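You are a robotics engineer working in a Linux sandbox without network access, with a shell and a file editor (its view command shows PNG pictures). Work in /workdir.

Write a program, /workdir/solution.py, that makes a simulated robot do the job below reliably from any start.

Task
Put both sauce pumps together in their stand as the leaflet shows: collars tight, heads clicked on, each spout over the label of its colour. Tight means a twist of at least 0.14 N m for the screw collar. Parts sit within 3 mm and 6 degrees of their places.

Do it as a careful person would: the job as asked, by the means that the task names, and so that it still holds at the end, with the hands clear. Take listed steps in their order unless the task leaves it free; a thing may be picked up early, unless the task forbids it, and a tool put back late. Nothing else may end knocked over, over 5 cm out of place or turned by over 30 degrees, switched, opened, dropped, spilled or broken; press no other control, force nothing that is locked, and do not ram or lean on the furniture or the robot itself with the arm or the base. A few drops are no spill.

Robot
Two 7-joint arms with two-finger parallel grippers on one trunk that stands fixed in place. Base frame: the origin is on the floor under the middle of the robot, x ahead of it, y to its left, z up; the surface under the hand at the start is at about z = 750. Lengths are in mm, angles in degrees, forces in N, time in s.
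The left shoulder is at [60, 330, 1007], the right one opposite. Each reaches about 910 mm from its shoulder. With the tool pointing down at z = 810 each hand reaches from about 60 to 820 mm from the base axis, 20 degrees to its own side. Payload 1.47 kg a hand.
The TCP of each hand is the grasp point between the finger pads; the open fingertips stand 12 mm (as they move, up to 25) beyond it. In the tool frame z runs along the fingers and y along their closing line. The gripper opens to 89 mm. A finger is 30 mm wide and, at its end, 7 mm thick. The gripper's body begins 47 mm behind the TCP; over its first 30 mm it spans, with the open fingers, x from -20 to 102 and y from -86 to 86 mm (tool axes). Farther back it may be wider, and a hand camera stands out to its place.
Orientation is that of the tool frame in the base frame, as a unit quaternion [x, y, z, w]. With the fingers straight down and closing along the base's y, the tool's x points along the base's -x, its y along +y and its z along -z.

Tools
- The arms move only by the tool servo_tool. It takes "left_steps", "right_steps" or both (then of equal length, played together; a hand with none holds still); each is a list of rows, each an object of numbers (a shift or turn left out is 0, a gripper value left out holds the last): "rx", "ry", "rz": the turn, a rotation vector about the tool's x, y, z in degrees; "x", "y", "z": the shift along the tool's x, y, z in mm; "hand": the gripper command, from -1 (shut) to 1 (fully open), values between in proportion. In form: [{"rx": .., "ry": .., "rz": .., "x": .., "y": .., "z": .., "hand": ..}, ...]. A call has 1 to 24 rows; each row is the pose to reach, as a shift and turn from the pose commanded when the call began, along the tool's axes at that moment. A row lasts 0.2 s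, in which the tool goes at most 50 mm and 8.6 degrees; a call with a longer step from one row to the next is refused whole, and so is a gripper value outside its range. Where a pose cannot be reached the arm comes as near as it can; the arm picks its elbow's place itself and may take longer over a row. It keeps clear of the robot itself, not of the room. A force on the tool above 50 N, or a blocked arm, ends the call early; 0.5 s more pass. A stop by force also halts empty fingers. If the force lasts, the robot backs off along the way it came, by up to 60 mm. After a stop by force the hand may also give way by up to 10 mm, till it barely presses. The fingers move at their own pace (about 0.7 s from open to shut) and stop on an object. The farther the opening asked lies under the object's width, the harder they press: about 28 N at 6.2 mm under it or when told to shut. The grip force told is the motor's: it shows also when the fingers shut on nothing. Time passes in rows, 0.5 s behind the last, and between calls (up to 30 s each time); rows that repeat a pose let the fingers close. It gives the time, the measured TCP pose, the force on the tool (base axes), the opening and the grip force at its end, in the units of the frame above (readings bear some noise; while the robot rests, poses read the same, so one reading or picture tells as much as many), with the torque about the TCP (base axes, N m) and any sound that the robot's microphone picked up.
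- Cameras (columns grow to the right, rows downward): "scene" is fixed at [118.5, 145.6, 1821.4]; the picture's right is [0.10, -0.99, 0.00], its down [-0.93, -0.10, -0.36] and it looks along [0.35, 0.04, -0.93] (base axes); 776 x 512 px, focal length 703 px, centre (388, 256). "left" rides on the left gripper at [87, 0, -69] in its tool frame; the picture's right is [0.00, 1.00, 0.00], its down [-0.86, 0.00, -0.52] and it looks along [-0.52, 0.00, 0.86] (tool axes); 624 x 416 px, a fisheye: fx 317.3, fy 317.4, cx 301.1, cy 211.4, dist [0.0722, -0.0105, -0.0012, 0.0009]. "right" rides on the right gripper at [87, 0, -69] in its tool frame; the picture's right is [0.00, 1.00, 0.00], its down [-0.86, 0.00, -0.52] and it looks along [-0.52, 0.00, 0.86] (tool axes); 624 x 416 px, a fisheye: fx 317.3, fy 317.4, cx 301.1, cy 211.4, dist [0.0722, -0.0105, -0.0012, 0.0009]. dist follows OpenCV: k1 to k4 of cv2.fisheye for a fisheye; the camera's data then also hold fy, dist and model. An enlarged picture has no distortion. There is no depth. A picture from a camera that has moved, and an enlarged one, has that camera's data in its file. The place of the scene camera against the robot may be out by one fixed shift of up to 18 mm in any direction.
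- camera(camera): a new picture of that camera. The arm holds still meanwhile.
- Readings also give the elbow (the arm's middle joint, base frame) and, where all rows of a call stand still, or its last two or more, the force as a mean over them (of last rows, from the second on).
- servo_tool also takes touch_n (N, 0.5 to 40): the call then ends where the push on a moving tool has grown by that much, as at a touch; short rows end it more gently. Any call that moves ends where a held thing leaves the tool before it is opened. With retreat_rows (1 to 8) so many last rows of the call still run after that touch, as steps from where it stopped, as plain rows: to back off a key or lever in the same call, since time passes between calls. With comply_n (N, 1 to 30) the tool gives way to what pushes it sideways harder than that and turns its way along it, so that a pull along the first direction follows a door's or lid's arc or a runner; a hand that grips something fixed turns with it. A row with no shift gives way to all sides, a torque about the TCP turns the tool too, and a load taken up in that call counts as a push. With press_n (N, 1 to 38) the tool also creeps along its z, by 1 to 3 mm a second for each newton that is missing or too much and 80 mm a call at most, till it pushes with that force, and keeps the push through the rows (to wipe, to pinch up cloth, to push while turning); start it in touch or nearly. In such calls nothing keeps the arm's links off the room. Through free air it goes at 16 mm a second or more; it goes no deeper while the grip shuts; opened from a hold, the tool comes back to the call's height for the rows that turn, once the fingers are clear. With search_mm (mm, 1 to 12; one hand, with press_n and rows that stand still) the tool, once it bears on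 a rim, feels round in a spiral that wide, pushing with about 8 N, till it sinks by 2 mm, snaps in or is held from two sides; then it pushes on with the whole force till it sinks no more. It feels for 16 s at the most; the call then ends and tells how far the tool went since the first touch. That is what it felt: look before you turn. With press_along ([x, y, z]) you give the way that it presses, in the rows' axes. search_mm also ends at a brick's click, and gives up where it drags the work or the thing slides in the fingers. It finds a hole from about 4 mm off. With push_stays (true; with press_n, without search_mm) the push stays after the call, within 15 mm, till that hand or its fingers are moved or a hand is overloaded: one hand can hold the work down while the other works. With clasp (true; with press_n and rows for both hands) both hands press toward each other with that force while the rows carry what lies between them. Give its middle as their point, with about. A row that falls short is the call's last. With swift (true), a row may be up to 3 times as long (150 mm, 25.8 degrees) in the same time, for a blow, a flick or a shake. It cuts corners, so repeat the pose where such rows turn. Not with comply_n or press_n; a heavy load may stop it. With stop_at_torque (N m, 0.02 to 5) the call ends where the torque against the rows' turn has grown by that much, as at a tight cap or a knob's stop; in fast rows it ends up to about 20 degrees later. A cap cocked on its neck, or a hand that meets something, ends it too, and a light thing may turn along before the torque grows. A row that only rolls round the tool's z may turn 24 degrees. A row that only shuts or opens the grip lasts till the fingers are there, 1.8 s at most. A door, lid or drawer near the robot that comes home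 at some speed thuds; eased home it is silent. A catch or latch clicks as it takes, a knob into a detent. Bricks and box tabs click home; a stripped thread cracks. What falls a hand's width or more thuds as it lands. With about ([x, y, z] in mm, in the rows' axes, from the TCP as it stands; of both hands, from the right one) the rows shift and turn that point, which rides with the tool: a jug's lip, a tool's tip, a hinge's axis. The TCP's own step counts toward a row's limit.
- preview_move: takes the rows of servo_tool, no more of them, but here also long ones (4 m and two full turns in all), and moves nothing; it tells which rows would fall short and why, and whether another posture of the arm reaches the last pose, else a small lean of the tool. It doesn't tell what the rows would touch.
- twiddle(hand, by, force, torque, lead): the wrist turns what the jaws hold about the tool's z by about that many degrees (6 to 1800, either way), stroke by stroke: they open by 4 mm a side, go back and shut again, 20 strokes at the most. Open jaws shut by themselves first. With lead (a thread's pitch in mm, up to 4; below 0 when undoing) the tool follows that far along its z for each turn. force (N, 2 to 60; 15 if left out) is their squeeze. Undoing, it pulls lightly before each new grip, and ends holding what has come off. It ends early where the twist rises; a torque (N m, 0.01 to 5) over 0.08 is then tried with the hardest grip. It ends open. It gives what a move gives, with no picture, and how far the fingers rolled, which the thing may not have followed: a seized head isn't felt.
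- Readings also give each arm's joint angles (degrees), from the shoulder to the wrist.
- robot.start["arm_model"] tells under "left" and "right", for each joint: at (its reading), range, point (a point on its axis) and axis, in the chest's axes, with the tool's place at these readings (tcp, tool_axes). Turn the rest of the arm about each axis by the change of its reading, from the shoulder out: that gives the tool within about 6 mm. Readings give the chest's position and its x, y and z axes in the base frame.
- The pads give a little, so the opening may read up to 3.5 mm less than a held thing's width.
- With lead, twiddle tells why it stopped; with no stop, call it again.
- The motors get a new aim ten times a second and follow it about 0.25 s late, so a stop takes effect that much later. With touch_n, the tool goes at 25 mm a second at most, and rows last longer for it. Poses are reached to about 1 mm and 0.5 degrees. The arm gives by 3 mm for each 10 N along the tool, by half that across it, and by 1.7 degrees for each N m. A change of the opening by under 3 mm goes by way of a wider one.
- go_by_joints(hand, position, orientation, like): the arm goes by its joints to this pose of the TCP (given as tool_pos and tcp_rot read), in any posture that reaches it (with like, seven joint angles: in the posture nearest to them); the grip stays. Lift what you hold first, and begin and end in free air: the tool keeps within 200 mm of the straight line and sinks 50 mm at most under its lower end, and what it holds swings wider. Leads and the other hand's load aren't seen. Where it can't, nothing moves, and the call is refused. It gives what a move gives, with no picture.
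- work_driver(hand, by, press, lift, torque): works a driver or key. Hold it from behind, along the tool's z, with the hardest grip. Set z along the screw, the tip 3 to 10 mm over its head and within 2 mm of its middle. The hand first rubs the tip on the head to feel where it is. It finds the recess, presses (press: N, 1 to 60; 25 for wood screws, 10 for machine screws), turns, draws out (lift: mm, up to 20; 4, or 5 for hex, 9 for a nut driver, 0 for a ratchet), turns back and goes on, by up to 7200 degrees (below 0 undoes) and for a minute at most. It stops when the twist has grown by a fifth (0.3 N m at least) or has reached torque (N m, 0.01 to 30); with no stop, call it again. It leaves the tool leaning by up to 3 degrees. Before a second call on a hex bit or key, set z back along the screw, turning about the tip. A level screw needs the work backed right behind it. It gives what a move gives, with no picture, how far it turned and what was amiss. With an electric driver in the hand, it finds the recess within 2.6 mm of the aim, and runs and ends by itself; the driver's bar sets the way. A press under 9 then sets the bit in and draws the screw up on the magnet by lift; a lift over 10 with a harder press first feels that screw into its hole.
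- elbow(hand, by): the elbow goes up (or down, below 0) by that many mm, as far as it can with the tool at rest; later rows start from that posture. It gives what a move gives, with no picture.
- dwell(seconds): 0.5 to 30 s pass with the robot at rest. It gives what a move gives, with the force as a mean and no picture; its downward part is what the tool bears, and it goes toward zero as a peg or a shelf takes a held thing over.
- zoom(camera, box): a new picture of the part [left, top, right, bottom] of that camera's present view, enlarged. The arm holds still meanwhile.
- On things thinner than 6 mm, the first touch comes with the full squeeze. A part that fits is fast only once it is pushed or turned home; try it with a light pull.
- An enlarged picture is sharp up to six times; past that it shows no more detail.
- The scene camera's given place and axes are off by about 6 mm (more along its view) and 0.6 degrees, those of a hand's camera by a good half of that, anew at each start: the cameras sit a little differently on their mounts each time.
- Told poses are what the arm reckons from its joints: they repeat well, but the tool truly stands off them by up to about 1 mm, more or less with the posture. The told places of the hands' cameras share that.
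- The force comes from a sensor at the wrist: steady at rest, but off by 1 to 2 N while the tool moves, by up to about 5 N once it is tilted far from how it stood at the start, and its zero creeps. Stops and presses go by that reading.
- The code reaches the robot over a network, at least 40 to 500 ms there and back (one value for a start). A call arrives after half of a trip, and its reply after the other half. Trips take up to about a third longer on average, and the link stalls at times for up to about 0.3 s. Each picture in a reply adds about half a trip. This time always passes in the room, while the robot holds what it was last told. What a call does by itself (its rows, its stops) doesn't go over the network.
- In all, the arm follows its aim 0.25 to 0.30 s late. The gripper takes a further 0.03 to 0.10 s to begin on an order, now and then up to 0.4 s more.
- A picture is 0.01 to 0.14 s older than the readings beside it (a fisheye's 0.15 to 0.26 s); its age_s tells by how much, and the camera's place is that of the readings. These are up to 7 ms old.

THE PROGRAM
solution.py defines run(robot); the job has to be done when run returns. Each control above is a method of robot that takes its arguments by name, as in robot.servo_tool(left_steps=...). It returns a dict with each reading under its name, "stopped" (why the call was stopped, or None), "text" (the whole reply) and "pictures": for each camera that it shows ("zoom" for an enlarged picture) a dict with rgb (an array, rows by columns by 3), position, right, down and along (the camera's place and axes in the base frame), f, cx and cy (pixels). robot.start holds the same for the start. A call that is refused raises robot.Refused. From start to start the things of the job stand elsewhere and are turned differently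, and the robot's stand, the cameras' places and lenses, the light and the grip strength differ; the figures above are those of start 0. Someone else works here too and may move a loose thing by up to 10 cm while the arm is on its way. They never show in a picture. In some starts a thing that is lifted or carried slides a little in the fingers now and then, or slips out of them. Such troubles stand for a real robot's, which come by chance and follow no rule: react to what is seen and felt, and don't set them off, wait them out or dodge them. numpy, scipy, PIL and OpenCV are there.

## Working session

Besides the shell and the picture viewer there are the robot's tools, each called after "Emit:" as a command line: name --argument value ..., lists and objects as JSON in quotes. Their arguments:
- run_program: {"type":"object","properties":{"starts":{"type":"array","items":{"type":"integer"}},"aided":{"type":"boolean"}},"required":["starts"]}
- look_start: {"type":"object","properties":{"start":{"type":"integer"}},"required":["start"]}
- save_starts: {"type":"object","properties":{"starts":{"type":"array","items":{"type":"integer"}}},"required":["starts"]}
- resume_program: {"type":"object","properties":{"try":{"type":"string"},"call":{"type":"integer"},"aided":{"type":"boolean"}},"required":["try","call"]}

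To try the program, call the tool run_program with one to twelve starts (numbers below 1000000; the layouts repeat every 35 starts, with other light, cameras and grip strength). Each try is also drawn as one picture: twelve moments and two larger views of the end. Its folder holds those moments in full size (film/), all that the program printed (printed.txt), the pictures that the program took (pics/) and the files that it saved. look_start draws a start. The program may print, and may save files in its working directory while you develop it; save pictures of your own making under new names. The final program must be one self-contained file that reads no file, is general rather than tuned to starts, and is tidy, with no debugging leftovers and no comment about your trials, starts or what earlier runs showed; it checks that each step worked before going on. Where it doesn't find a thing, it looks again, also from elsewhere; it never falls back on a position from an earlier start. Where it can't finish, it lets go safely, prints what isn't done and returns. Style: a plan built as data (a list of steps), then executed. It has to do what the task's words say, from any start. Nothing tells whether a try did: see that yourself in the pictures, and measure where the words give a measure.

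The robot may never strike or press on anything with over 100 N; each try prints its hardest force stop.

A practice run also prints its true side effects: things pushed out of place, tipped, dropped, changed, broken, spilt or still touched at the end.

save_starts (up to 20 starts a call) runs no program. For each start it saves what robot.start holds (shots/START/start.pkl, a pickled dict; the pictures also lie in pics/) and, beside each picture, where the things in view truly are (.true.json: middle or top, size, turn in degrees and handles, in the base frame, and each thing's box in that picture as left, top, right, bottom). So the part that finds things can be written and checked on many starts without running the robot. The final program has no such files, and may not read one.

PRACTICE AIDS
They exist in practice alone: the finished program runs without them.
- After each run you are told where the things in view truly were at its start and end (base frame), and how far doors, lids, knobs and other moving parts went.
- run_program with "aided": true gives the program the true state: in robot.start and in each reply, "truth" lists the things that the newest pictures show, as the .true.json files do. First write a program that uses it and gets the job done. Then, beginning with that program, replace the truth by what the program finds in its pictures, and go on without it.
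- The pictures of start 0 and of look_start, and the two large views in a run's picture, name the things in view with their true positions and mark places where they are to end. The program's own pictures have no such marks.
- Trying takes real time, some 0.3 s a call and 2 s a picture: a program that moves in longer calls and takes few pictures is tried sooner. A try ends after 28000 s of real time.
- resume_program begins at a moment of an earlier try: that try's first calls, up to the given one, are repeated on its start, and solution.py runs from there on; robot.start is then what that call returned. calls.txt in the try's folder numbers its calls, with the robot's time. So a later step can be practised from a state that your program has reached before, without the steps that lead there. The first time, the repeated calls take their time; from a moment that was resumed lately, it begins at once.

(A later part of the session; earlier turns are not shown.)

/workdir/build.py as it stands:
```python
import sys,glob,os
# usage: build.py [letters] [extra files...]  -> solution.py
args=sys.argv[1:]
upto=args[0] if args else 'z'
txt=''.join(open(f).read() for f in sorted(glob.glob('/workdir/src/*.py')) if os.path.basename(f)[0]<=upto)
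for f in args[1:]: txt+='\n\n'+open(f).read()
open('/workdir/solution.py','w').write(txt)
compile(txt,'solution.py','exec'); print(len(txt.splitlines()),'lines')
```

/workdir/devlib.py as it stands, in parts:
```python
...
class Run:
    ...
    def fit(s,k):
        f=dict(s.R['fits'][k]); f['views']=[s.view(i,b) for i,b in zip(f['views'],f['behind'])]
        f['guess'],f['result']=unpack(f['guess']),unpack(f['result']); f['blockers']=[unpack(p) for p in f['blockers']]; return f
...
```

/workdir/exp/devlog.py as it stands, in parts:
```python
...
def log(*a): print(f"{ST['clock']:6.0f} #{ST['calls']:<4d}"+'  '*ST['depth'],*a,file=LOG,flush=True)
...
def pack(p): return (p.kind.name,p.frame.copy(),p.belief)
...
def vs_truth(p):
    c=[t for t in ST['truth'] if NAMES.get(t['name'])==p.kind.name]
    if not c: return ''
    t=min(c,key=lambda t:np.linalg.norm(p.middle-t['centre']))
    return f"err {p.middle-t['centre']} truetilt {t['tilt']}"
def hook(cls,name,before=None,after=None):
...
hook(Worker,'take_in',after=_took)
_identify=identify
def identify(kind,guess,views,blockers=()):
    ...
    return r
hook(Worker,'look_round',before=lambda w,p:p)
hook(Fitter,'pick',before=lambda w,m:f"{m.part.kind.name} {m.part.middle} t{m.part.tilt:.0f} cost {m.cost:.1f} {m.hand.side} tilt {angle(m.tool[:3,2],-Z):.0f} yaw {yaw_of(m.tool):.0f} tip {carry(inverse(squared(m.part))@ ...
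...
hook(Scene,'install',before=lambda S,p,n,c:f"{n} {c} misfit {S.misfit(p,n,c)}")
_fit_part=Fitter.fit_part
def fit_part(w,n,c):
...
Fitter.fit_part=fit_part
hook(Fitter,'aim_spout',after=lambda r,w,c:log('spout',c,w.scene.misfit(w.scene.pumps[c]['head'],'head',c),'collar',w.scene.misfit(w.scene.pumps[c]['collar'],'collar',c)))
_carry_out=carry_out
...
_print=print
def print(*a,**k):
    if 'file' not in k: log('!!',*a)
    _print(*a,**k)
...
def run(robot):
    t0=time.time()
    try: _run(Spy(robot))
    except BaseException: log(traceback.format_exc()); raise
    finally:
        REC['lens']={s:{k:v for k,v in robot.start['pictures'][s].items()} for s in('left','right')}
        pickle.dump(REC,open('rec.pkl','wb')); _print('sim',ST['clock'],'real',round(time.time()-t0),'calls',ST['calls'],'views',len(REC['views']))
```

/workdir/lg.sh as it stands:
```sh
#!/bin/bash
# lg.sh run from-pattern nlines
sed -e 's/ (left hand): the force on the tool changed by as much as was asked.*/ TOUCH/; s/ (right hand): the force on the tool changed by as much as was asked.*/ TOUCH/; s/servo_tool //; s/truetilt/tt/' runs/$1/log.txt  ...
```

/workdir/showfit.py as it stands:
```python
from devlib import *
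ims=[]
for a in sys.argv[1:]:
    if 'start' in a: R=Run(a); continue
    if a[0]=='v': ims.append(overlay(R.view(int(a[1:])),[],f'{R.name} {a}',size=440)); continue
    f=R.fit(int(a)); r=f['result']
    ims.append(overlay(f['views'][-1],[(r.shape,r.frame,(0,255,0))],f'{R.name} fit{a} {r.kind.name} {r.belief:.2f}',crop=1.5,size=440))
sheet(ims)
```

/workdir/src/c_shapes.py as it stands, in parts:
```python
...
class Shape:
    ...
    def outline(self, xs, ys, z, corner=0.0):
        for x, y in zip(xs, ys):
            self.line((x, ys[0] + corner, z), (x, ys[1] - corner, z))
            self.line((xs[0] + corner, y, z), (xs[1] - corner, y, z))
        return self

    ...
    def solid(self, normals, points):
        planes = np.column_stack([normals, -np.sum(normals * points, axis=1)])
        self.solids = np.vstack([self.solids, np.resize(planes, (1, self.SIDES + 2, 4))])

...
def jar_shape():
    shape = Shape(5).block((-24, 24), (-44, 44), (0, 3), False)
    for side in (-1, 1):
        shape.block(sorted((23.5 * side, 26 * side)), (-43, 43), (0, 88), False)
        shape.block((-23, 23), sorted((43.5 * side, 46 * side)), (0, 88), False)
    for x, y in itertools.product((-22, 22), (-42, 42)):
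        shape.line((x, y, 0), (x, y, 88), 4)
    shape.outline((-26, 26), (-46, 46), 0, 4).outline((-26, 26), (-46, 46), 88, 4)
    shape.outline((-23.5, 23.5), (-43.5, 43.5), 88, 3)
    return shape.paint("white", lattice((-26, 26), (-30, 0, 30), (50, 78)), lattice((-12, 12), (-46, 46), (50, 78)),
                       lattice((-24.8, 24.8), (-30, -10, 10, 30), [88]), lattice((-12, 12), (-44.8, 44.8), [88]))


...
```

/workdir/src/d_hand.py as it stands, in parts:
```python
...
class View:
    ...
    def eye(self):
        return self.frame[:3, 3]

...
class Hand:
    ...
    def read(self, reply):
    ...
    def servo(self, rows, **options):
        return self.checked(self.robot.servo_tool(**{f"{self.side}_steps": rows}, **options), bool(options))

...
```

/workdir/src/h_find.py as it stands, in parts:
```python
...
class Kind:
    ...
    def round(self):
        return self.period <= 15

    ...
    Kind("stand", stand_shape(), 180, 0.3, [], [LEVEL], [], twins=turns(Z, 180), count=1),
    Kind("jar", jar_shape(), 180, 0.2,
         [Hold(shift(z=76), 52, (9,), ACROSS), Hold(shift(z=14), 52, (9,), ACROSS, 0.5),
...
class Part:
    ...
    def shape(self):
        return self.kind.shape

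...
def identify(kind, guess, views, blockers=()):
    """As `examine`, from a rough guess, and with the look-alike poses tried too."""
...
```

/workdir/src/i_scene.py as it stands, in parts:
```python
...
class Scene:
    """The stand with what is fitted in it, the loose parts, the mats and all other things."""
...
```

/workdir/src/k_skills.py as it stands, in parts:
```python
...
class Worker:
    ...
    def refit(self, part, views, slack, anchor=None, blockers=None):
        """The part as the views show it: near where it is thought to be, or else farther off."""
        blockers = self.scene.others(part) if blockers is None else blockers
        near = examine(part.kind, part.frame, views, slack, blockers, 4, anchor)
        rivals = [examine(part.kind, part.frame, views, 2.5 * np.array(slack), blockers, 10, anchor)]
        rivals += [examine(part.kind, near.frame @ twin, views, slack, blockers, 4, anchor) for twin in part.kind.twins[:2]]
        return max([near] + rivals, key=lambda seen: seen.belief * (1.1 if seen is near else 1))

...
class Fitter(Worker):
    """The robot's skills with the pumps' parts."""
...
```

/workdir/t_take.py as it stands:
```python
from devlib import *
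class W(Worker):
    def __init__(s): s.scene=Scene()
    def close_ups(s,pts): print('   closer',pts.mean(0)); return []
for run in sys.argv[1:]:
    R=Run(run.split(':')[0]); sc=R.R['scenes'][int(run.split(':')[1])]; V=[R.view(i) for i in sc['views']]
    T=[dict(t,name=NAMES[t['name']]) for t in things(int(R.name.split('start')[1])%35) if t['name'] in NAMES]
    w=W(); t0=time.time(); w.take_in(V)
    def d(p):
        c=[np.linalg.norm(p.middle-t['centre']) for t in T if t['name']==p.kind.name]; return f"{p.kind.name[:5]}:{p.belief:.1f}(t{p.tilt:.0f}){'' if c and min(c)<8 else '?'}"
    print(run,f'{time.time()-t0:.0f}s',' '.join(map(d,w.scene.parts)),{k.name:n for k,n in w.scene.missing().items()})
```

View /workdir/v/a.png

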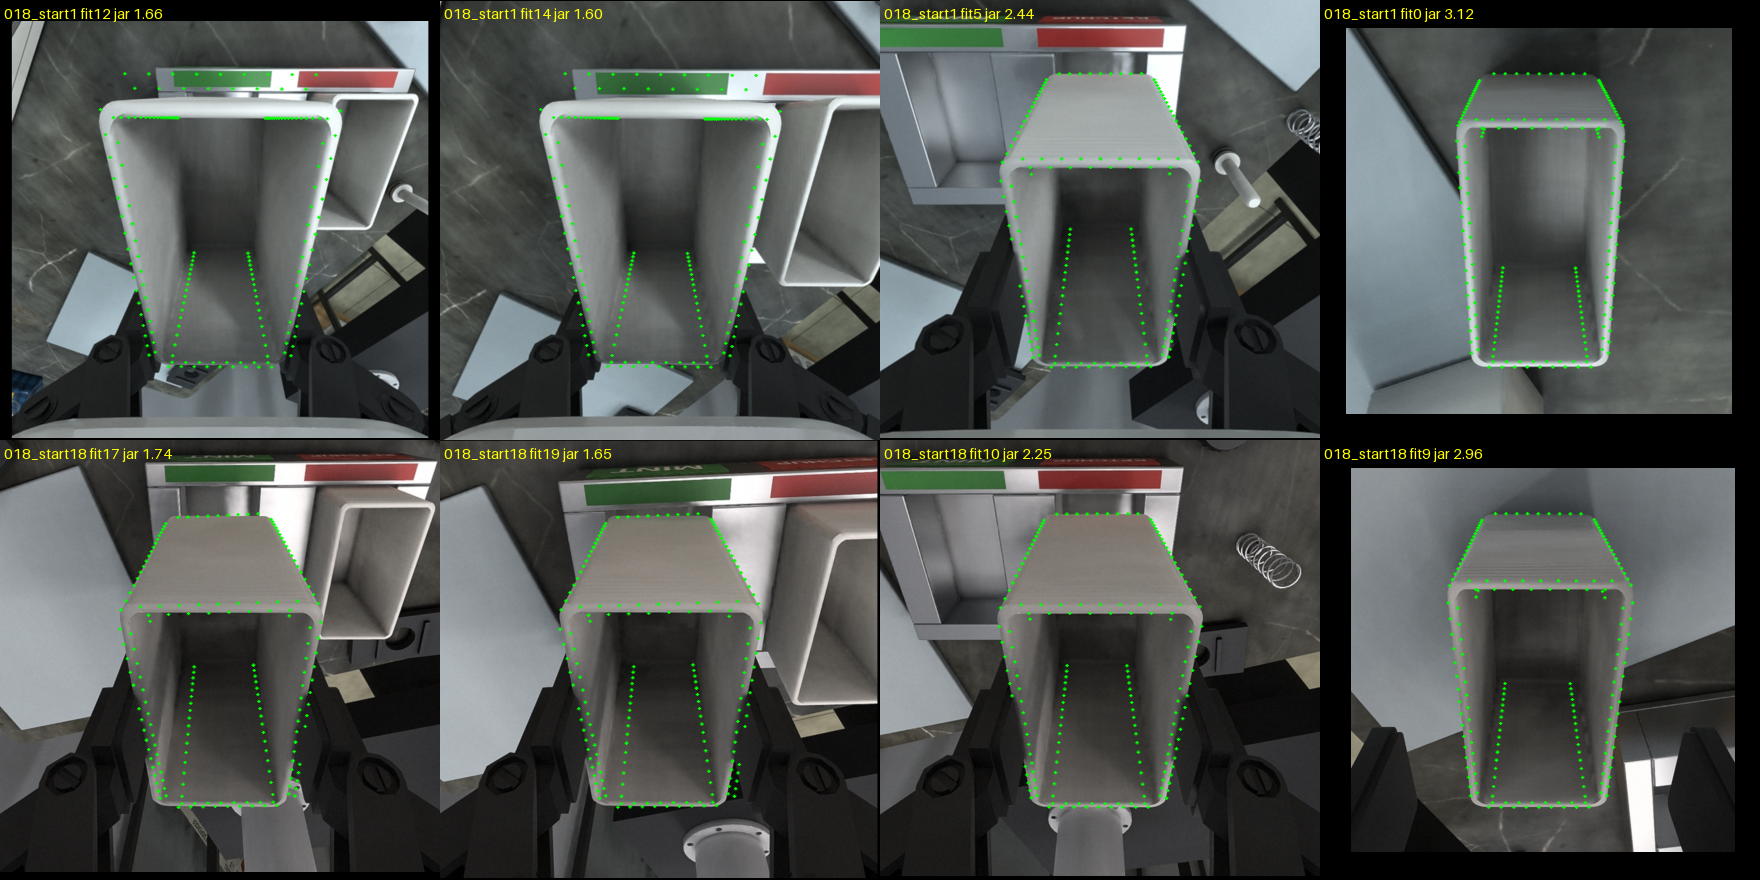

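```bash
cd /workdir && python3 - <<'E'
def sub(f,a,b,n=1):
    s=open(f).read(); assert s.count(a)>=1,(f,a); open(f,'w').write(s.replace(a,b) if n==0 else s.replace(a,b,n))
sub('src/c_shapes.py','''    shape.outline((-23.5, 23.5), (-43.5, 43.5), 88, 3)
''','''    shape.outline((-23.5, 23.5), (-43.5, 43.5), 88, 3)
    shape.solid(np.vstack([-np.eye(3), np.eye(3)]), np.repeat([(-24, -44, 0), (24, 44, 87)], 3, axis=0))
''')
sub('src/h_find.py','''jar_shape(), 180, 0.2,''','''jar_shape(), 180, 0.27,''')
E
cat > t_refit.py <<'E'
from devlib import *
class W(Worker):
    def __init__(s): s.scene=Scene()
name=sys.argv[1]
for run in sys.argv[2:]:
    R=Run(run); out=[]
    for k,f0 in enumerate(R.R['fits']):
        if f0['guess'][0]!=name: continue
        f=R.fit(k)
        r=identify(f['guess'].kind,f['guess'].frame,f['views'],f['blockers']) if f['slack'] is None else W().refit(f['guess'],f['views'],f['slack'],f['anchor'],f['blockers'])
        out.append(f"{k}{'H' if f['held'] else 'C' if f['slack'] is None else ''}:{f['result'].belief:.1f}>{r.belief:.1f}(t{f['result'].tilt:.0f}>{r.tilt:.0f},d{np.linalg.norm(r.middle-f['result'].middle):.1f})")
    print(run,' '.join(out))
E
python3 t_refit.py jar 018_start1 018_start18 018_start2; python3 t_take.py 018_start2:1 018_start1:1 018_start18:1
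```

```text
018_start1 0:3.1>3.2(t6>6,d0.0) 1:1.6>1.5(t6>6,d0.0) 2C:2.6>2.4(t0>0,d0.0) 3:3.0>3.1(t12>12,d0.0) 4:2.8>2.9(t12>12,d0.0) 5H:2.4>2.4(t0>0,d0.0) 7H:2.6>2.5(t0>0,d0.0) 9:2.8>2.8(t0>0,d0.0) 10:2.6>2.9(t0>1,d0.1) 11:2.4>2.9(t0>0,d0.1) 12H:1.7>1.9(t5>1,d0.6) 14H:1.6>2.4(t0>4,d1.7) 16H:1.7>2.2(t1>4,d2.9) 18H:1.9>2.3(t0>4,d2.7) 20:0.9>1.1(t5>2,d3.7) 21C:2.0>1.9(t1>1,d0.0) 25:3.3>2.6(t0>0,d0.0) 27:2.6>2.1(t0>0,d0.0) 32:3.1>2.5(t1>1,d0.0) 34:2.7>2.2(t1>1,d0.0)
018_start18 8:3.0>3.1(t0>0,d0.0) 9:3.0>3.0(t0>0,d0.0) 10H:2.3>2.3(t0>0,d0.0) 12H:2.1>2.1(t0>0,d0.0) 14:2.7>2.8(t0>0,d0.0) 15:3.2>3.2(t6>6,d0.0) 16:2.7>2.7(t6>6,d0.0) 17H:1.7>2.2(t1>1,d1.3) 19H:1.7>1.8(t0>0,d0.9) 21:1.9>2.2(t1>0,d0.4) 25:2.2>1.8(t0>0,d0.0) 27:2.1>1.7(t0>0,d0.0) 32:2.8>2.6(t1>1,d0.0) 34:2.5>2.1(t1>1,d0.0)
018_start2 4C:1.5>1.2(t86>86,d0.3) 8:2.9>2.9(t0>0,d0.0) 9:2.7>2.7(t0>0,d0.0) 10H:2.2>2.1(t0>0,d0.0) 12H:2.0>2.0(t0>0,d0.0) 14:2.3>2.6(t0>0,d0.0) 15:1.2>1.1(t91>91,d0.0) 16:0.9>0.8(t91>91,d0.1) 17C:1.1>0.8(t91>91,d0.0) 18C:0.9>0.7(t85>85,d0.0) 19C:2.6>2.0(t8>8,d0.0) 20:2.5>2.8(t8>8,d0.1) 21:2.3>2.4(t8>8,d0.0) 22C:0.5>0.3(t0>5,d5.2) 23C:0.3>0.1(t5>2,d4.6) 24C:2.9>2.3(t93>93,d0.0)
   closer [590.16 -63.26 804.17]
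   closer [646.27  55.04 784.59]
   closer [ 631.27 -203.51  779.43]
   closer [706.41 569.2  798.89]
   closer [646.28  55.46 786.51]
   closer [533.72 -37.1  780.14]
   closer [ 535.7  -185.48  778.84]
   closer [582.88 -74.96 803.76]
   closer [ 797.51 -220.24  780.09]
018_start2:1 45s stand:1.0(t0) ball:2.6(t0) lid:2.5(t0) ball:2.5(t0) lid:2.4(t1) red h:2.3(t1) green:2.3(t1)? colla:2.1(t1) jar:2.1(t0) plung:2.0(t0) sprin:1.8(t0) plung:1.9(t95) colla:1.7(t15) {'jar': 1, 'barrel': 2, 'spring': 1}
018_start1:1 29s stand:1.0(t0) red h:2.6(t0) green:2.5(t0)? ball:2.4(t0) ball:2.3(t0) barre:2.3(t0) lid:2.2(t1) colla:2.1(t1) plung:2.1(t0) jar:2.4(t12) lid:2.3(t8) sprin:1.9(t0) jar:2.2(t5) colla:2.1(t20) sprin:1.8(t1) plung:1.5(t0) barre:1.7(t88) {}
   closer [333.31 237.84 757.56]
   closer [ 610.45 -168.76  783.63]
   closer [752.76 418.52 762.18]
   closer [485.92 -18.14 782.99]
018_start18:1 28s stand:1.0(t0) colla:2.4(t2) red h:2.4(t0) green:2.2(t1)? lid:2.5(t7) ball:2.1(t0) jar:2.1(t0) colla:2.0(t0) lid:2.0(t1) jar:2.3(t6) barre:1.9(t0) barre:1.8(t0) sprin:1.8(t1) plung:1.6(t0) sprin:1.5(t0) {'ball': 1, 'plunger': 1}
```

```bash
cd /workdir && python3 - <<'E'
s=open('exp/devlog.py').read()
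a=s.index('_fit_part=Fitter.fit_part'); b=s.index("hook(Fitter,'aim_spout'")
s=s[:a]+s[b:]
a=s.index('_identify=identify'); b=s.index("hook(Worker,'look_round'")
s=s[:a]+'''_scrutinise=scrutinise
def scrutinise(part,views,blockers):
    r=_scrutinise(part,views,blockers)
    if views:
        REC['fits'].append(dict(guess=pack(part),result=pack(r),views=[v.index for v in views],slack=None,anchor=None,held=False,blockers=[pack(p) for p in blockers],behind=[False]*len(views)))
        log(f"fit{len(REC['fits'])-1} v{views[-1].index} closer {r.kind.name} b={part.belief:.2f}>{r.belief:.2f} at {r.middle} tilt {r.tilt:.0f}",vs_truth(r))
    return r
'''+s[b:]
s=s.replace("_print('sim',ST['clock'],'real',round(time.time()-t0)","_print('sim',ST['clock'],'real',round(time.time()-t0),'cpu',round(time.process_time())")
open('exp/devlog.py','w').write(s)
E
python3 build.py l exp/devlog.py
```

```text
2192 lines
```

Emit:
run_program --starts '[14,20,21,10,9,18]' --aided true

```text
start 14: the program ran to its end; ended at 1567 s after 682 calls; force stops 0; side effects: none; picture: runs/019_start14/film.png
truly, at the start (base frame, mm): pump stand middle [615.0, 235.0, 774.0], turned -90.0 degrees; sauce jar middle [752.0, 523.0, 798.0], turned -25.0 degrees; jar lid middle [618.0, 373.0, 763.0], turned 89.0 degrees; pump barrel middle [639.0, -181.0, 811.0], turned 178.0 degrees; valve ball middle [576.0, 112.0, 757.0], turned -109.0 degrees; pump spring middle [683.0, -94.0, 789.0], turned -33.0 degrees; pump plunger middle [429.0, 60.0, 784.0], turned -5.0 degrees; sauce jar middle [466.0, 597.0, 802.0], turned 92.0 degrees; jar lid middle [468.0, 243.0, 759.0], turned 56.0 degrees; pump barrel middle [605.0, 89.0, 785.0], turned -7.0 degrees; valve ball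 middle [695.0, -44.0, 765.0], turned 45.0 degrees; pump spring middle [632.0, -87.0, 789.0], turned 18.0 degrees; pump plunger middle [624.0, -245.0, 784.0], turned 77.0 degrees; screw collar middle [438.0, -137.0, 764.0], turned 125.0 degrees; red pump head middle [489.0, -43.0, 770.0], turned 58.0 degrees; screw collar middle [683.0, 93.0, 758.0], turned 94.0 degrees
truly, at the end (base frame, mm): pump stand middle [615.0, 235.0, 774.0], turned -90.0 degrees; sauce jar middle [615.0, 280.0, 802.0], turned -90.0 degrees; jar lid middle [619.0, 373.0, 764.0], turned 89.0 degrees; pump barrel middle [639.0, -181.0, 811.0], turned 178.0 degrees; valve ball middle [576.0, 112.0, 757.0], turned -109.0 degrees; pump spring middle [683.0, -94.0, 789.0], turned -33.0 degrees; pump plunger middle [429.0, 60.0, 784.0], turned -5.0 degrees; sauce jar middle [631.0, 417.0, 794.0], turned -110.0 degrees; jar lid middle [468.0, 243.0, 759.0], turned 56.0 degrees; pump barrel middle [605.0, 89.0, 785.0], turned -7.0 degrees; valve ball middle [695.0, -44.0, 765.0], turned 45.0 degrees; pump spring middle [632.0, -87.0, 789.0], turned 18.0 degrees; pump plunger middle [624.0, -245.0, 784.0], turned 77.0 degrees; screw collar middle [438.0, -137.0, 764.0], turned 125.0 degrees; red pump head middle [489.0, -43.0, 770.0], turned 58.0 degrees; screw collar middle [683.0, 93.0, 758.0], turned 94.0 degrees
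While trying to fit the jar of the red pump: the jar does not lie in the fingers as it should.
While trying to fit the jar of the red pump: the jar slipped out of the fingers.
While trying to fit the jar of the red pump: the jar did not go in.
While trying to fit the jar of the red pump: the jar is not where it was thought to be.
While trying to fit the jar of the green pump: no jar is in sight that can be taken.
While trying to fit the jar of the green pump: no jar is in sight that can be taken.
While trying to fit the jar of the green pump: no jar is in sight that can be taken.
While trying to fit the jar of the green pump: the jar is not where it was thought to be.
While trying to fit the jar of the green pump: no jar is in sight that can be taken.
Not done: fit the jar of the green pump; fit the lid of the red pump; fit the lid of the green pump; fit the barrel of the red pump; fit the barrel of the green pump; fit the ball of the red pump; fit the ball of the green pump; fit the spring of the red pump; fit the spring of the green pump; fit the plunger of the red pump; fit the plunger of the green pump; fit the collar of the red pump; tighten the collar of the red pump; fit the collar of the green pump; tighten the collar of the green pump; fit the head of the red pump; fit the head of the green pump; see that the red spout is over its label; see that the green spout is over its label
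sim 1567.1 real 2305 cpu 490 calls 682 views 187

start 20: the program ran to its end; ended at 1485 s after 742 calls; force stops 0; side effects: none; picture: runs/019_start20/film.png
truly, at the start (base frame, mm): pump stand middle [371.0, 465.0, 774.0], turned 54.0 degrees; sauce jar middle [21.0, 730.0, 802.0], turned 176.0 degrees; jar lid middle [245.0, 900.0, 759.0], turned -152.0 degrees; pump barrel middle [639.0, 450.0, 803.0], turned 173.0 degrees; valve ball middle [542.0, 306.0, 765.0], turned 136.0 degrees; pump spring middle [480.0, 234.0, 789.0], turned -22.0 degrees; pump plunger middle [328.0, 613.0, 784.0], turned 20.0 degrees; sauce jar middle [258.0, 711.0, 802.0], turned 52.0 degrees; jar lid middle [175.0, 585.0, 765.0], turned 110.0 degrees; pump barrel middle [761.0, 236.0, 803.0], turned 49.0 degrees; valve ball middle [520.0, 396.0, 765.0], turned -163.0 degrees; pump spring middle [443.0, 255.0, 789.0], turned 175.0 degrees; pump plunger middle [708.0, 335.0, 792.0], turned -6.0 degrees; screw collar middle [488.0, 580.0, 758.0], turned -147.0 degrees; red pump head middle [398.0, 318.0, 770.0], turned -64.0 degrees; screw collar middle [714.0, 186.0, 758.0], turned -62.0 degrees
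truly, at the end (base frame, mm): pump stand middle [371.0, 465.0, 774.0], turned 54.0 degrees; sauce jar middle [399.0, 502.0, 802.0], turned 53.0 degrees; jar lid middle [345.0, 428.0, 849.0], turned 52.0 degrees; pump barrel middle [345.0, 427.0, 819.0], turned -128.0 degrees; valve ball middle [345.0, 427.0, 775.0], turned 158.0 degrees; pump spring middle [345.0, 427.0, 806.0], turned 117.0 degrees; pump plunger middle [345.0, 427.0, 871.0], turned 179.0 degrees; sauce jar middle [345.0, 428.0, 802.0], turned 53.0 degrees; jar lid middle [399.0, 502.0, 849.0], turned 52.0 degrees; pump barrel middle [400.0, 502.0, 819.0], turned 52.0 degrees; pump spring middle [401.0, 502.0, 806.0], turned 12.0 degrees; screw collar middle [400.0, 502.0, 868.0], turned 39.0 degrees; red pump head middle [364.0, 413.0, 906.0], turned 53.0 degrees; screw collar middle [345.0, 427.0, 868.0], turned -25.0 degrees; green pump head middle [420.0, 488.0, 907.0], turned 54.0 degrees; jar drying board middle [137.0, 729.0, 754.0], turned -45.0 degrees
While trying to fit the jar of the green pump: the jar is not where it was thought to be.
While trying to fit the jar of the green pump: no jar is in sight that can be taken.
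While trying to see that the red spout is over its label: the collar is not where it was thought to be.
Both pumps are put together.
sim 1485.4 real 2337 cpu 239 calls 742 views 160

start 21: the program ran to its end; ended at 2234 s after 1023 calls; force stops 0; side effects: none; picture: runs/019_start21/film.png
truly, at the start (base frame, mm): pump stand middle [462.0, 268.0, 774.0], turned -7.0 degrees; sauce jar middle [691.0, 553.0, 798.0], turned 6.0 degrees; jar lid middle [474.0, 626.0, 765.0], turned 90.0 degrees; pump barrel middle [400.0, 138.0, 803.0], turned 137.0 degrees; valve ball middle [620.0, 76.0, 757.0], turned 68.0 degrees; pump spring middle [490.0, 96.0, 781.0], turned -25.0 degrees; pump plunger middle [416.0, -32.0, 792.0], turned -104.0 degrees; sauce jar middle [600.0, 453.0, 802.0], turned -94.0 degrees; jar lid middle [445.0, 538.0, 767.0], turned 90.0 degrees; pump barrel middle [560.0, -55.0, 811.0], turned 127.0 degrees; valve ball middle [623.0, -78.0, 765.0], turned -13.0 degrees; pump spring middle [685.0, 197.0, 781.0], turned -103.0 degrees; pump plunger middle [691.0, 151.0, 784.0], turned 168.0 degrees; screw collar middle [471.0, 33.0, 766.0], turned -81.0 degrees; red pump head middle [362.0, -115.0, 761.0], turned -56.0 degrees; screw collar middle [607.0, 224.0, 758.0], turned -84.0 degrees
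truly, at the end (base frame, mm): pump stand middle [462.0, 268.0, 774.0], turned -7.0 degrees; sauce jar middle [508.0, 263.0, 802.0], turned 173.0 degrees; jar lid middle [509.0, 263.0, 849.0], turned 173.0 degrees; pump barrel middle [510.0, 263.0, 819.0], turned -7.0 degrees; valve ball middle [416.0, 273.0, 775.0], turned 53.0 degrees; pump spring middle [510.0, 263.0, 806.0], turned 149.0 degrees; pump plunger middle [510.0, 263.0, 871.0], turned 98.0 degrees; sauce jar middle [417.0, 273.0, 802.0], turned -7.0 degrees; jar lid middle [416.0, 273.0, 849.0], turned 173.0 degrees; pump barrel middle [416.0, 273.0, 819.0], turned -8.0 degrees; valve ball middle [510.0, 263.0, 775.0], turned -140.0 degrees; pump spring middle [416.0, 272.0, 806.0], turned 76.0 degrees; pump plunger middle [416.0, 272.0, 871.0], turned -7.0 degrees; screw collar middle [416.0, 273.0, 868.0], turned -123.0 degrees; red pump head middle [413.0, 249.0, 906.0], turned -7.0 degrees; screw collar middle [510.0, 263.0, 868.0], turned -91.0 degrees
While trying to fit the plunger of the green pump: no plunger is in sight that can be taken.
While trying to fit the head of the red pump: row 3 steps farther than a row can; nothing moved.
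While trying to see that the red spout is over its label: the collar is not where it was thought to be.
While trying to see that the red spout is over its label: the collar is not where it was thought to be.
While trying to see that the red spout is over its label: the collar is not where it was thought to be.
While trying to see that the red spout is over its label: the collar is not where it was thought to be.
While trying to see that the red spout is over its label: the collar is not where it was thought to be.
While trying to see that the red spout is over its label: the collar is not where it was thought to be.
While trying to see that the red spout is over its label: the collar is not where it was thought to be.
While trying to see that the red spout is over its label: the collar is not where it was thought to be.
Not done: see that the red spout is over its label; see that the green spout is over its label
sim 2233.6 real 2946 cpu 196 calls 1023 views 215

start 10: the program ran to its end; ended at 1215 s after 546 calls; force stops 0; side effects: none; picture: runs/019_start10/film.png
truly, at the start (base frame, mm): pump stand middle [748.0, 189.0, 774.0], turned 74.0 degrees; sauce jar middle [801.0, 590.0, 799.0], turned 176.0 degrees; jar lid middle [608.0, 497.0, 767.0], turned 39.0 degrees; pump barrel middle [791.0, -74.0, 811.0], turned 33.0 degrees; valve ball middle [758.0, 48.0, 757.0], turned 0.0 degrees; pump spring middle [629.0, -135.0, 789.0], turned -165.0 degrees; pump plunger middle [525.0, 56.0, 784.0], turned 82.0 degrees; sauce jar middle [712.0, 599.0, 799.0], turned 156.0 degrees; jar lid middle [653.0, 366.0, 767.0], turned -168.0 degrees; pump barrel middle [598.0, -338.0, 803.0], turned 65.0 degrees; valve ball middle [606.0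, 154.0, 757.0], turned 171.0 degrees; pump spring middle [756.0, -240.0, 781.0], turned -93.0 degrees; pump plunger middle [640.0, -75.0, 792.0], turned 75.0 degrees; screw collar middle [550.0, 175.0, 758.0], turned 89.0 degrees; red pump head middle [755.0, -321.0, 762.0], turned -15.0 degrees; screw collar middle [525.0, -225.0, 762.0], turned 116.0 degrees
truly, at the end (base frame, mm): pump stand middle [748.0, 189.0, 774.0], turned 74.0 degrees; sauce jar middle [761.0, 233.0, 802.0], turned -106.0 degrees; jar lid middle [761.0, 233.0, 849.0], turned -106.0 degrees; pump barrel middle [762.0, 234.0, 819.0], turned -15.0 degrees; pump spring middle [735.0, 146.0, 806.0], turned -49.0 degrees; pump plunger middle [735.0, 146.0, 871.0], turned 138.0 degrees; sauce jar middle [735.0, 145.0, 802.0], turned 73.0 degrees; jar lid middle [734.0, 145.0, 849.0], turned -108.0 degrees; pump barrel middle [735.0, 146.0, 819.0], turned 161.0 degrees; valve ball middle [735.0, 146.0, 775.0], turned -158.0 degrees; pump spring middle [762.0, 234.0, 807.0], turned -157.0 degrees; pump plunger middle [762.0, 234.0, 872.0], turned -164.0 degrees; screw collar middle [762.0, 234.0, 875.0], turned 60.0 degrees; red pump head middle [755.0, -321.0, 762.0], turned -15.0 degrees; screw collar middle [735.0, 146.0, 868.0], turned -59.0 degrees; green pump head middle [678.0, -321.0, 762.0], turned 10.0 degrees
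While trying to fit the jar of the green pump: the fingers did not get round the jar.
While trying to tighten the collar of the green pump: the collar is out of reach.
While trying to tighten the collar of the green pump: the collar is out of reach.
While trying to tighten the collar of the green pump: the collar is out of reach.
While trying to tighten the collar of the green pump: the collar is out of reach.
While trying to tighten the collar of the green pump: the collar is out of reach.
While trying to tighten the collar of the green pump: the collar is out of reach.
While trying to tighten the collar of the green pump: the collar is out of reach.
While trying to tighten the collar of the green pump: the collar is out of reach.
Not done: tighten the collar of the green pump; fit the head of the red pump; fit the head of the green pump; see that the red spout is over its label; see that the green spout is over its label
sim 1214.8 real 1583 cpu 83 calls 546 views 106

start 9: the program ran to its end; ended at 1190 s after 596 calls; force stops 0; side effects: none; picture: runs/019_start9/film.png
truly, at the start (base frame, mm): pump stand middle [552.0, 82.0, 774.0], turned -92.0 degrees; sauce jar middle [424.0, 462.0, 802.0], turned -104.0 degrees; jar lid middle [556.0, 514.0, 764.0], turned -42.0 degrees; pump barrel middle [480.0, -187.0, 811.0], turned 62.0 degrees; valve ball middle [659.0, -379.0, 757.0], turned 4.0 degrees; pump spring middle [667.0, 80.0, 781.0], turned 54.0 degrees; pump plunger middle [451.0, 91.0, 784.0], turned 88.0 degrees; sauce jar middle [628.0, 362.0, 802.0], turned -48.0 degrees; jar lid middle [421.0, 311.0, 767.0], turned 37.0 degrees; pump barrel middle [619.0, -131.0, 811.0], turned -164.0 degrees; valve ball middle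 [470.0, -240.0, 765.0], turned -59.0 degrees; pump spring middle [662.0, -343.0, 759.0], turned 87.0 degrees; pump plunger middle [403.0, -225.0, 792.0], turned -141.0 degrees; screw collar middle [666.0, -34.0, 758.0], turned -175.0 degrees; red pump head middle [434.0, 10.0, 762.0], turned -151.0 degrees; screw collar middle [736.0, -170.0, 758.0], turned -26.0 degrees
truly, at the end (base frame, mm): pump stand middle [552.0, 82.0, 774.0], turned -92.0 degrees; sauce jar middle [551.0, 36.0, 802.0], turned -93.0 degrees; jar lid middle [551.0, 36.0, 849.0], turned -94.0 degrees; pump barrel middle [554.0, 128.0, 819.0], turned -94.0 degrees; valve ball middle [554.0, 128.0, 775.0], turned -141.0 degrees; pump spring middle [554.0, 128.0, 806.0], turned -73.0 degrees; pump plunger middle [550.0, 36.0, 871.0], turned -64.0 degrees; sauce jar middle [555.0, 128.0, 802.0], turned -93.0 degrees; jar lid middle [554.0, 127.0, 849.0], turned -93.0 degrees; pump barrel middle [550.0, 36.0, 819.0], turned 87.0 degrees; valve ball middle [550.0, 36.0, 775.0], turned -75.0 degrees; pump spring middle [550.0, 36.0, 806.0], turned -105.0 degrees; pump plunger middle [554.0, 128.0, 871.0], turned -101.0 degrees; screw collar middle [554.0, 128.0, 868.0], turned 16.0 degrees; red pump head middle [532.0, 129.0, 908.0], turned -93.0 degrees; screw collar middle [550.0, 36.0, 868.0], turned -179.0 degrees
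While trying to fit the jar of the red pump: the jar is not where it was thought to be.
Both pumps are put together.
sim 1190.1 real 1645 cpu 95 calls 596 views 119

start 18: the program ran to its end; ended at 1665 s after 756 calls; force stops 0; side effects: sp board b on the floor; sp spring red on the floor; sp head red on the floor; picture: runs/019_start18/film.png
truly, at the start (base frame, mm): pump stand middle [484.0, 233.0, 774.0], turned 73.0 degrees; sauce jar middle [626.0, 567.0, 799.0], turned -80.0 degrees; jar lid middle [614.0, 451.0, 764.0], turned -159.0 degrees; pump barrel middle [455.0, -226.0, 811.0], turned 96.0 degrees; valve ball middle [332.0, 237.0, 757.0], turned -81.0 degrees; pump spring middle [368.0, -67.0, 789.0], turned 116.0 degrees; pump plunger middle [549.0, -226.0, 792.0], turned 81.0 degrees; sauce jar middle [448.0, 424.0, 802.0], turned -28.0 degrees; jar lid middle [343.0, 135.0, 759.0], turned -9.0 degrees; pump barrel middle [620.0, -54.0, 803.0], turned 175.0 degrees; valve ball middle [493.0, -60.0, 765.0], turned -42.0 degrees; pump spring middle [434.0, 76.0, 781.0], turned -42.0 degrees; pump plunger middle [620.0, -169.0, 786.0], turned 120.0 degrees; screw collar middle [528.0, 86.0, 758.0], turned 95.0 degrees; red pump head middle [515.0, -137.0, 770.0], turned 169.0 degrees; screw collar middle [371.0, -282.0, 758.0], turned -138.0 degrees
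truly, at the end (base frame, mm): pump stand middle [484.0, 233.0, 774.0], turned 73.0 degrees; sauce jar middle [499.0, 277.0, 802.0], turned -108.0 degrees; jar lid middle [499.0, 277.0, 849.0], turned 72.0 degrees; pump barrel middle [470.0, 188.0, 819.0], turned -17.0 degrees; valve ball middle [470.0, 188.0, 775.0], turned 90.0 degrees; pump spring middle [-235.0, 729.0, 9.0], turned 169.0 degrees; pump plunger middle [474.0, -258.0, 758.0], turned 176.0 degrees; sauce jar middle [471.0, 189.0, 802.0], turned -107.0 degrees; jar lid middle [470.0, 189.0, 849.0], turned 73.0 degrees; pump barrel middle [499.0, 276.0, 819.0], turned -18.0 degrees; valve ball middle [499.0, 276.0, 775.0], turned -47.0 degrees; pump spring middle [470.0, 188.0, 806.0], turned 149.0 degrees; pump plunger middle [608.0, -224.0, 758.0], turned 175.0 degrees; screw collar middle [528.0, 86.0, 758.0], turned 95.0 degrees; red pump head middle [178.0, 686.0, 11.0], turned -40.0 degrees; screw collar middle [371.0, -282.0, 758.0], turned -138.0 degrees
While trying to fit the spring of the green pump: the spring is not where it was thought to be.
While trying to fit the spring of the green pump: no spring is in sight that can be taken.
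While trying to fit the spring of the green pump: the spring is not where it was thought to be.
While trying to fit the spring of the green pump: the spring is not where it was thought to be.
While trying to fit the spring of the green pump: the spring is not where it was thought to be.
While trying to fit the spring of the green pump: the spring is not where it was thought to be.
While trying to fit the spring of the green pump: the spring is not where it was thought to be.
While trying to fit the spring of the green pump: no spring is in sight that can be taken.
Not done: fit the spring of the green pump; fit the plunger of the red pump; fit the plunger of the green pump; fit the collar of the red pump; tighten the collar of the red pump; fit the collar of the green pump; tighten the collar of the green pump; fit the head of the red pump; fit the head of the green pump; see that the red spout is over its label; see that the green spout is over its label
sim 1665.1 real 2292 cpu 323 calls 756 views 171
```

```bash
cd /workdir
./lg.sh 019_start18 "fit the spring of the green" 45
```

```text
 651 #323 == fit the spring of the green pump
 651 #323 pick spring [370.5 -66.1 787.5] t0 cost 1.8 left tilt 0 yaw -135 tip [ 0. 0. 47.] w18.6
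 662 #329 fit66 v68 spring b=0.49 d=[-3. 0.8 0.2] r=[10. -0.3 -0. ] tilt 9.6 err [-102.5 -253.3 -18.3] tt 1
 662 #329 !! While trying to fit the spring of the green pump: the spring is not where it was thought to be.
 665 #331 look_round [370.5 -66.1 787.5]
 718 #355 fit67 v75 closer spring b=1.21>1.10 at [ 482.2 -216. 785.7] tilt 28 err [ 12.2 -404. -20.3] tt 1
 740 #361 fit68 v77 closer spring b=1.14>1.10 at [ 609.8 -177.5 794.8] tilt 24 err [ 139.8 -365.5 -11.2] tt 1
 740 #361 scene2 5 views: col:2.4 gh:2.2 col:2.1 plu:1.7 plu:2.0(t26) missing {'spring': 1, 'red head': 1}
 740 #361 bore_is_blue green
 760 #366 fit69 v78 barrel b=2.75 d=[ 0.6 0.7 -0. ] r=[-0. 0. 0.] tilt 0.7 err [ 1.6 1.5 -0.1] tt 0
 760 #366 blue True
 760 #366 !! While trying to fit the spring of the green pump: no spring is in sight that can be taken.
 877 #421 fit70 v95 closer green head b=2.16>1.66 at [ 466.6 -327.2 762.9] tilt 2 
 896 #427 fit71 v97 closer plunger b=1.74>1.86 at [ 474.6 -256.8 755.5] tilt 96 err [ 0.6 1.2 -2.5] tt 95
 907 #433 fit72 v99 closer plunger b=1.70>1.35 at [ 607.9 -224. 753.2] tilt 98 err [-0.1 0. -4.8] tt 95
 924 #439 fit73 v101 closer spring b=0.91>1.82 at [709.9 -34.6 799.6] tilt 36 err [ 239.9 -222.6 -6.4] tt 1
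 924 #439 scene3 15 views: col:2.4 col:2.1 gh:1.7 plu:1.9(t96) plu:1.4(t98) spr:1.8(t36) missing {'red head': 1}
 1042 #489 fit74 v116 closer plunger b=1.62>1.38 at [ 607.9 -224.7 755.1] tilt 95 err [-0.1 -0.7 -2.9] tt 95
 1061 #497 fit75 v118 closer spring b=0.79>0.55 at [608.7 759.5 795. ] tilt 48 err [138.7 571.5 -11. ] tt 1
 1088 #507 fit76 v120 closer spring b=0.64>2.06 at [708.3 12.4 805.9] tilt 36 err [ 238.3 -175.6 -0.1] tt 1
 1088 #507 scene4 28 views: col:2.4 col:2.1 gh:2.2 plu:1.9(t96) plu:1.4(t95) spr:2.1(t36) missing {'red head': 1}
 1088 #507 pick spring [708.3 12.4 805.9] t36 cost 4.2 left tilt 21 yaw 14 tip [-7.6 0. 48.8] w18.6
 1106 #513 fit77 v121 spring b=0.19 d=[-4.1 -0.4 -0.3] r=[0.9 4.9 1.5] tilt 31.8 err [ 234.3 -176. -0.4] tt 1
 1106 #513 !! While trying to fit the spring of the green pump: the spring is not where it was thought to be.
 1110 #515 look_round [708.3 12.4 805.9]
 1176 #551 fit78 v128 closer spring b=0.78>0.99 at [520.7 84.8 737.1] tilt 35 err [ 50.7 -103.2 -68.9] tt 1
 1199 #561 fit79 v130 closer spring b=0.60>0.50 at [532. 94.3 763.8] tilt 75 err [ 62. -93.7 -42.2] tt 1
 1230 #569 fit80 v132 closer spring b=1.70>1.22 at [ 482.7 -215.2 786.3] tilt 29 err [ 12.7 -403.2 -19.7] tt 1
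 1230 #569 scene5 5 views: col:2.4 col:2.1 gh:2.2 plu:1.9(t96) plu:1.4(t95) spr:1.2(t29) missing {'red head': 1}
 1230 #569 pick spring [ 482.7 -215.2 786.3] t29 cost 3.3 left tilt 14 yaw 81 tip [-1.8 0. 47.2] w18.6
 1251 #575 fit81 v133 spring b=3.61 d=[-0.3 2.7 -1.7] r=[-4.3 1.1 -0.2] tilt 33.3 err [ 12.5 -400.5 -21.4] tt 1
 1257 #578 fit82 v134 spring b=1.91 d=[-0.2 0. -0.2] r=[ 0.1 0.1 -0.1] tilt 33.2 err [ 12.3 -400.5 -21.6] tt 1
 1257 #578 !! While trying to fit the spring of the green pump: the spring is not where it was thought to be.
 1261 #580 look_round [ 482.5 -212.5 784.6]
 1318 #607 fit83 v141 closer spring b=0.66>1.47 at [725.9 -40.2 777.4] tilt 38 err [ 255.9 -228.2 -28.6] tt 1
 1318 #607 scene6 5 views: col:2.4 col:1.9 gh:2.5 plu:2.0(t96) plu:1.8(t95) spr:1.5(t38) missing {'red head': 1}
 1318 #607 pick spring [725.9 -40.2 777.4] t38 cost 12.1 left tilt 24 yaw 176 tip [-11.3 -3. 53. ] w18.6
 1360 #614 fit84 v142 spring b=1.09 d=[1. 0. 1.4] r=[ 0.6 -3. 1.2] tilt 40.8 err [ 256.9 -228.2 -27.2] tt 1
 1360 #614 !! While trying to fit the spring of the green pump: the spring is not where it was thought to be.
 1364 #616 look_round [725.9 -40.2 777.4]
 1425 #653 fit85 v149 closer spring b=0.82>0.91 at [528. 93.2 748.7] tilt 73 err [ 58. -94.8 -57.3] tt 1
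 1451 #661 fit86 v151 closer spring b=2.26>1.37 at [ 610.7 -183.1 782.5] tilt 24 err [ 140.7 -371.1 -23.5] tt 1
 1451 #661 scene7 5 views: col:2.4 col:1.9 gh:2.5 plu:2.0(t96) plu:1.8(t95) spr:1.4(t24) missing {'red head': 1}
 1451 #661 pick spring [ 610.7 -183.1 782.5] t24 cost 4.2 right tilt 9 yaw -113 tip [-3.4 0.9 47.9] w18.6
 1467 #665 fit87 v152 spring b=0.69 d=[-1.1 2. 0.8] r=[-2.2 -2. 1. ] tilt 25.7 err [ 139.6 -369. -22.7] tt 1
 1467 #665 !! While trying to fit the spring of the green pump: the spring is not where it was thought to be.
```

View /workdir/runs/019_start18/film.png

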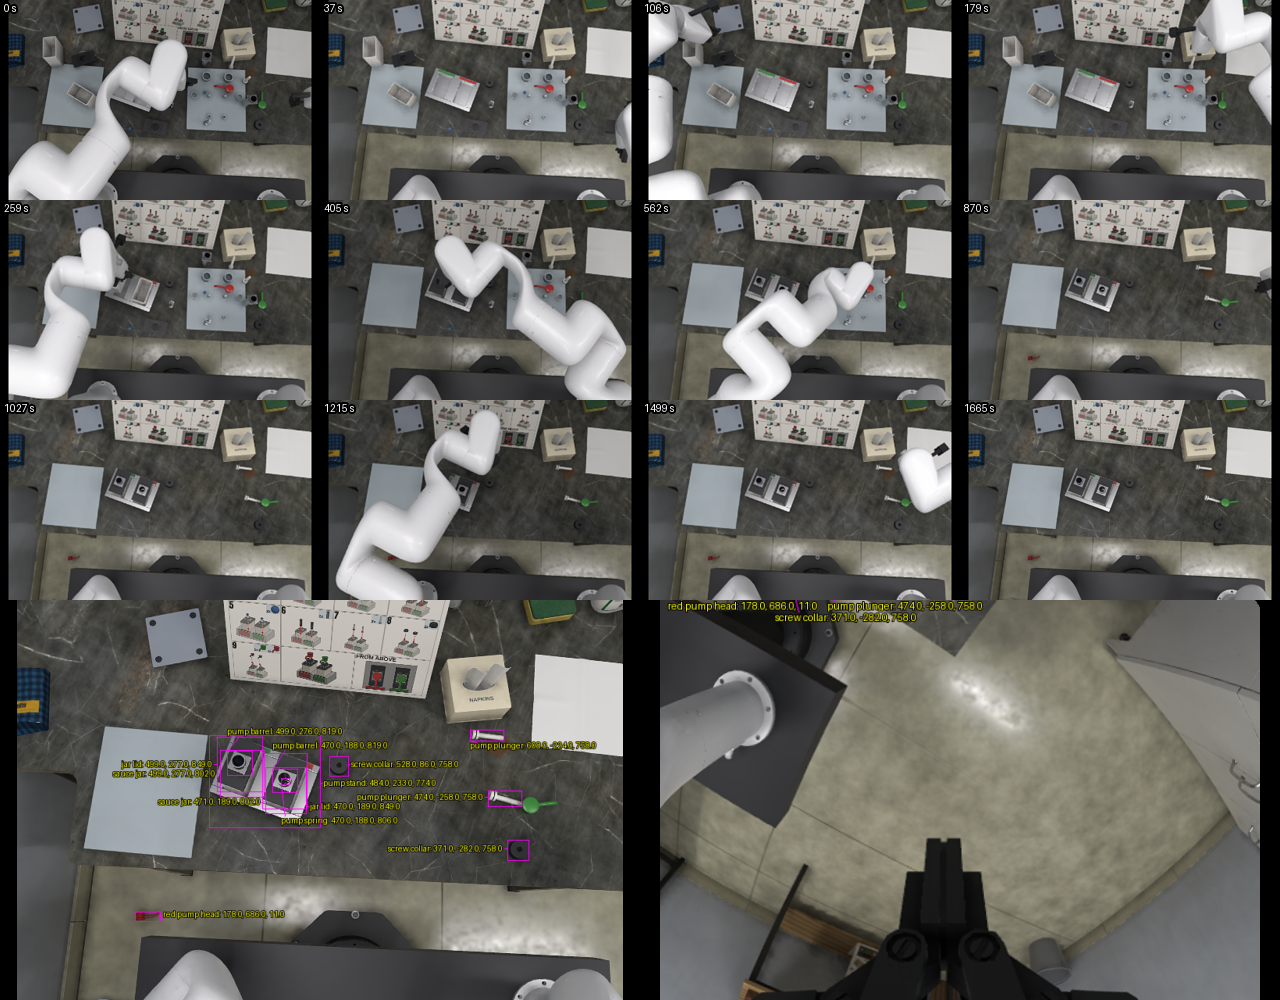

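```bash
cd /workdir && awk '$1>=478 && $1<=665' runs/019_start18/log.txt | sed 's/servo_tool //; s/truetilt/tt/' | cut -c1-190 | tr -s ' ' | grep -v "fit[0-9]* v[0-9]* \(held\|barrel\)"; python3 showfit.py 019_start18 v58 v59 v63 v64 v65 v66 v67 v68
```

```text
 478 #233 install barrel green misfit [ 0.4 0.6 0.6 0.3 0.6 -0.1]
 478 #233 == fit the ball of the red pump
 478 #233 pick ball [333.5 238. 756.8] t0 cost 3.7 right tilt 0 yaw 150 tip [0. 0. 2.] w14
 492 #239 fit45 v53 ball b=2.96 d=[-0.8 -0.7 -0.1] r=[0. 0. 0.] tilt 0.0 err [ 0.7 0.3 -0.3] tt 0
 496 #240 . [332.4 237.2 816.1] F [-0.6 -0.4 0.7] gap 36.4 []
 498 #242 fit46 v54 ball b=3.10 d=[-0.1 -0.1 0.1] r=[0. 0. 0.] tilt 0.0 err [ 0.6 0.2 -0.2] tt 0
 502 #244 . [332.8 237.8 776.4] F [-0.6 -0.3 0.5] gap 28.3 []
 506 #246 gap 14.0 sq 27.7
 506 #246 insert ball red [471.5 188. 767.5]
 519 #252 . [469.5 189.9 907.1] F [-0.7 -0.3 0.3] gap 14.0 []
 524 #256 . [469.6 189.6 898.5] F [-0.5 -0.1 0.5] gap 14.0 []
 524 #256 let_go foot [469.9 190.1 871.7]
 525 #257 . [469.6 189.5 898.6] F [-0.5 -0.1 0.4] gap 28.0 ['heard: thud']
 527 #258 bore_is_blue red
 540 #264 blue True
 540 #264 install ball red misfit [-0. 0. 0. -0. 0. -0.]
 540 #264 == fit the ball of the green pump
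 540 #264 pick ball [494.2 -59.3 764.8] t0 cost 5.8 left tilt 0 yaw 60 tip [-3. -5.2 2. ] w14
 551 #270 fit52 v58 ball b=2.60 d=[-0.7 -0.4 0.3] r=[0. 0. 0.] tilt 0.0 err [0.5 0.3 0. ] tt 0
 555 #271 . [491.1 -65.1 824.9] F [-1.2 0.1 0.4] gap 36.0 []
 557 #273 fit53 v59 ball b=2.54 d=[-0. -0.1 0.1] r=[0. 0. 0.] tilt 0.0 err [0.5 0.2 0.2] tt 0
 562 #275 . [489.7 -64.5 785.2] F [-0.7 0.3 0.1] gap 28.0 []
 565 #277 gap 14.0 sq 27.7
 565 #277 insert ball green [499.9 276.6 767.7]
 572 #279 . [500.2 281.7 945.4] F [-1. -0.3 0.4] gap 14.0 ['heard: thud, thud']
 577 #282 . [500.2 281.5 907.5] F [-0.9 -0.4 0.1] gap 14.0 []
 582 #286 . [499.8 281.5 898.9] F [-0.9 0.1 0.4] gap 14.0 []
 582 #286 let_go foot [501.2 276.9 872. ]
 583 #287 . [499.7 281.5 898.9] F [-0.9 -0.3 0.1] gap 28.0 ['heard: thud']
 585 #288 bore_is_blue green
 593 #293 blue True
 593 #293 install ball green misfit [-0. -0. 0. 0. -0. -0.]
 593 #293 == fit the spring of the red pump
 593 #293 pick spring [435.2 76.5 780.6] t1 cost 1.8 left tilt 1 yaw -120 tip [ 0. 0. 47.] w18.6
 606 #299 fit59 v63 spring b=2.81 d=[ 0.6 -1.3 -0.2] r=[0.2 0.3 0. ] tilt 0.7 err [ 1.8 -0.8 -0.7] tt 0
 611 #300 . [435. 74.4 861.2] F [-1. 0.2 0.5] gap 40.2 []
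 612 #302 fit60 v64 spring b=3.79 d=[0.1 0.5 1.1] r=[-0.2 0.3 0. ] tilt 0.4 err [ 1.9 -0.3 0.4] tt 0
 617 #304 . [435.4 75. 822.7] F [-1.2 -0.1 0.6] gap 32.5 []
 620 #306 gap 18.5 sq 28.0
 620 #306 insert spring red [471. 188.9 774.6]
 634 #312 . [469.7 188.5 953.1] F [-1.2 -0.1 0.3] gap 18.5 []
 642 #316 . [469.7 188.8 899.5] F [-1.1 0.1 0.9] gap 18.5 []
 642 #316 let_go foot [469.4 188.5 827. ]
 645 #318 bore_is_blue red
 651 #323 blue False
 651 #323 install spring red misfit [-0. -0. 0. 0. 0. -0.]
 651 #323 == fit the spring of the green pump
 651 #323 pick spring [370.5 -66.1 787.5] t0 cost 1.8 left tilt 0 yaw -135 tip [ 0. 0. 47.] w18.6
 662 #329 fit66 v68 spring b=0.49 d=[-3. 0.8 0.2] r=[10. -0.3 -0. ] tilt 9.6 err [-102.5 -253.3 -18.3] tt 1
 662 #329 !! While trying to fit the spring of the green pump: the spring is not where it was thought to be.
 665 #331 look_round [370.5 -66.1 787.5]
```

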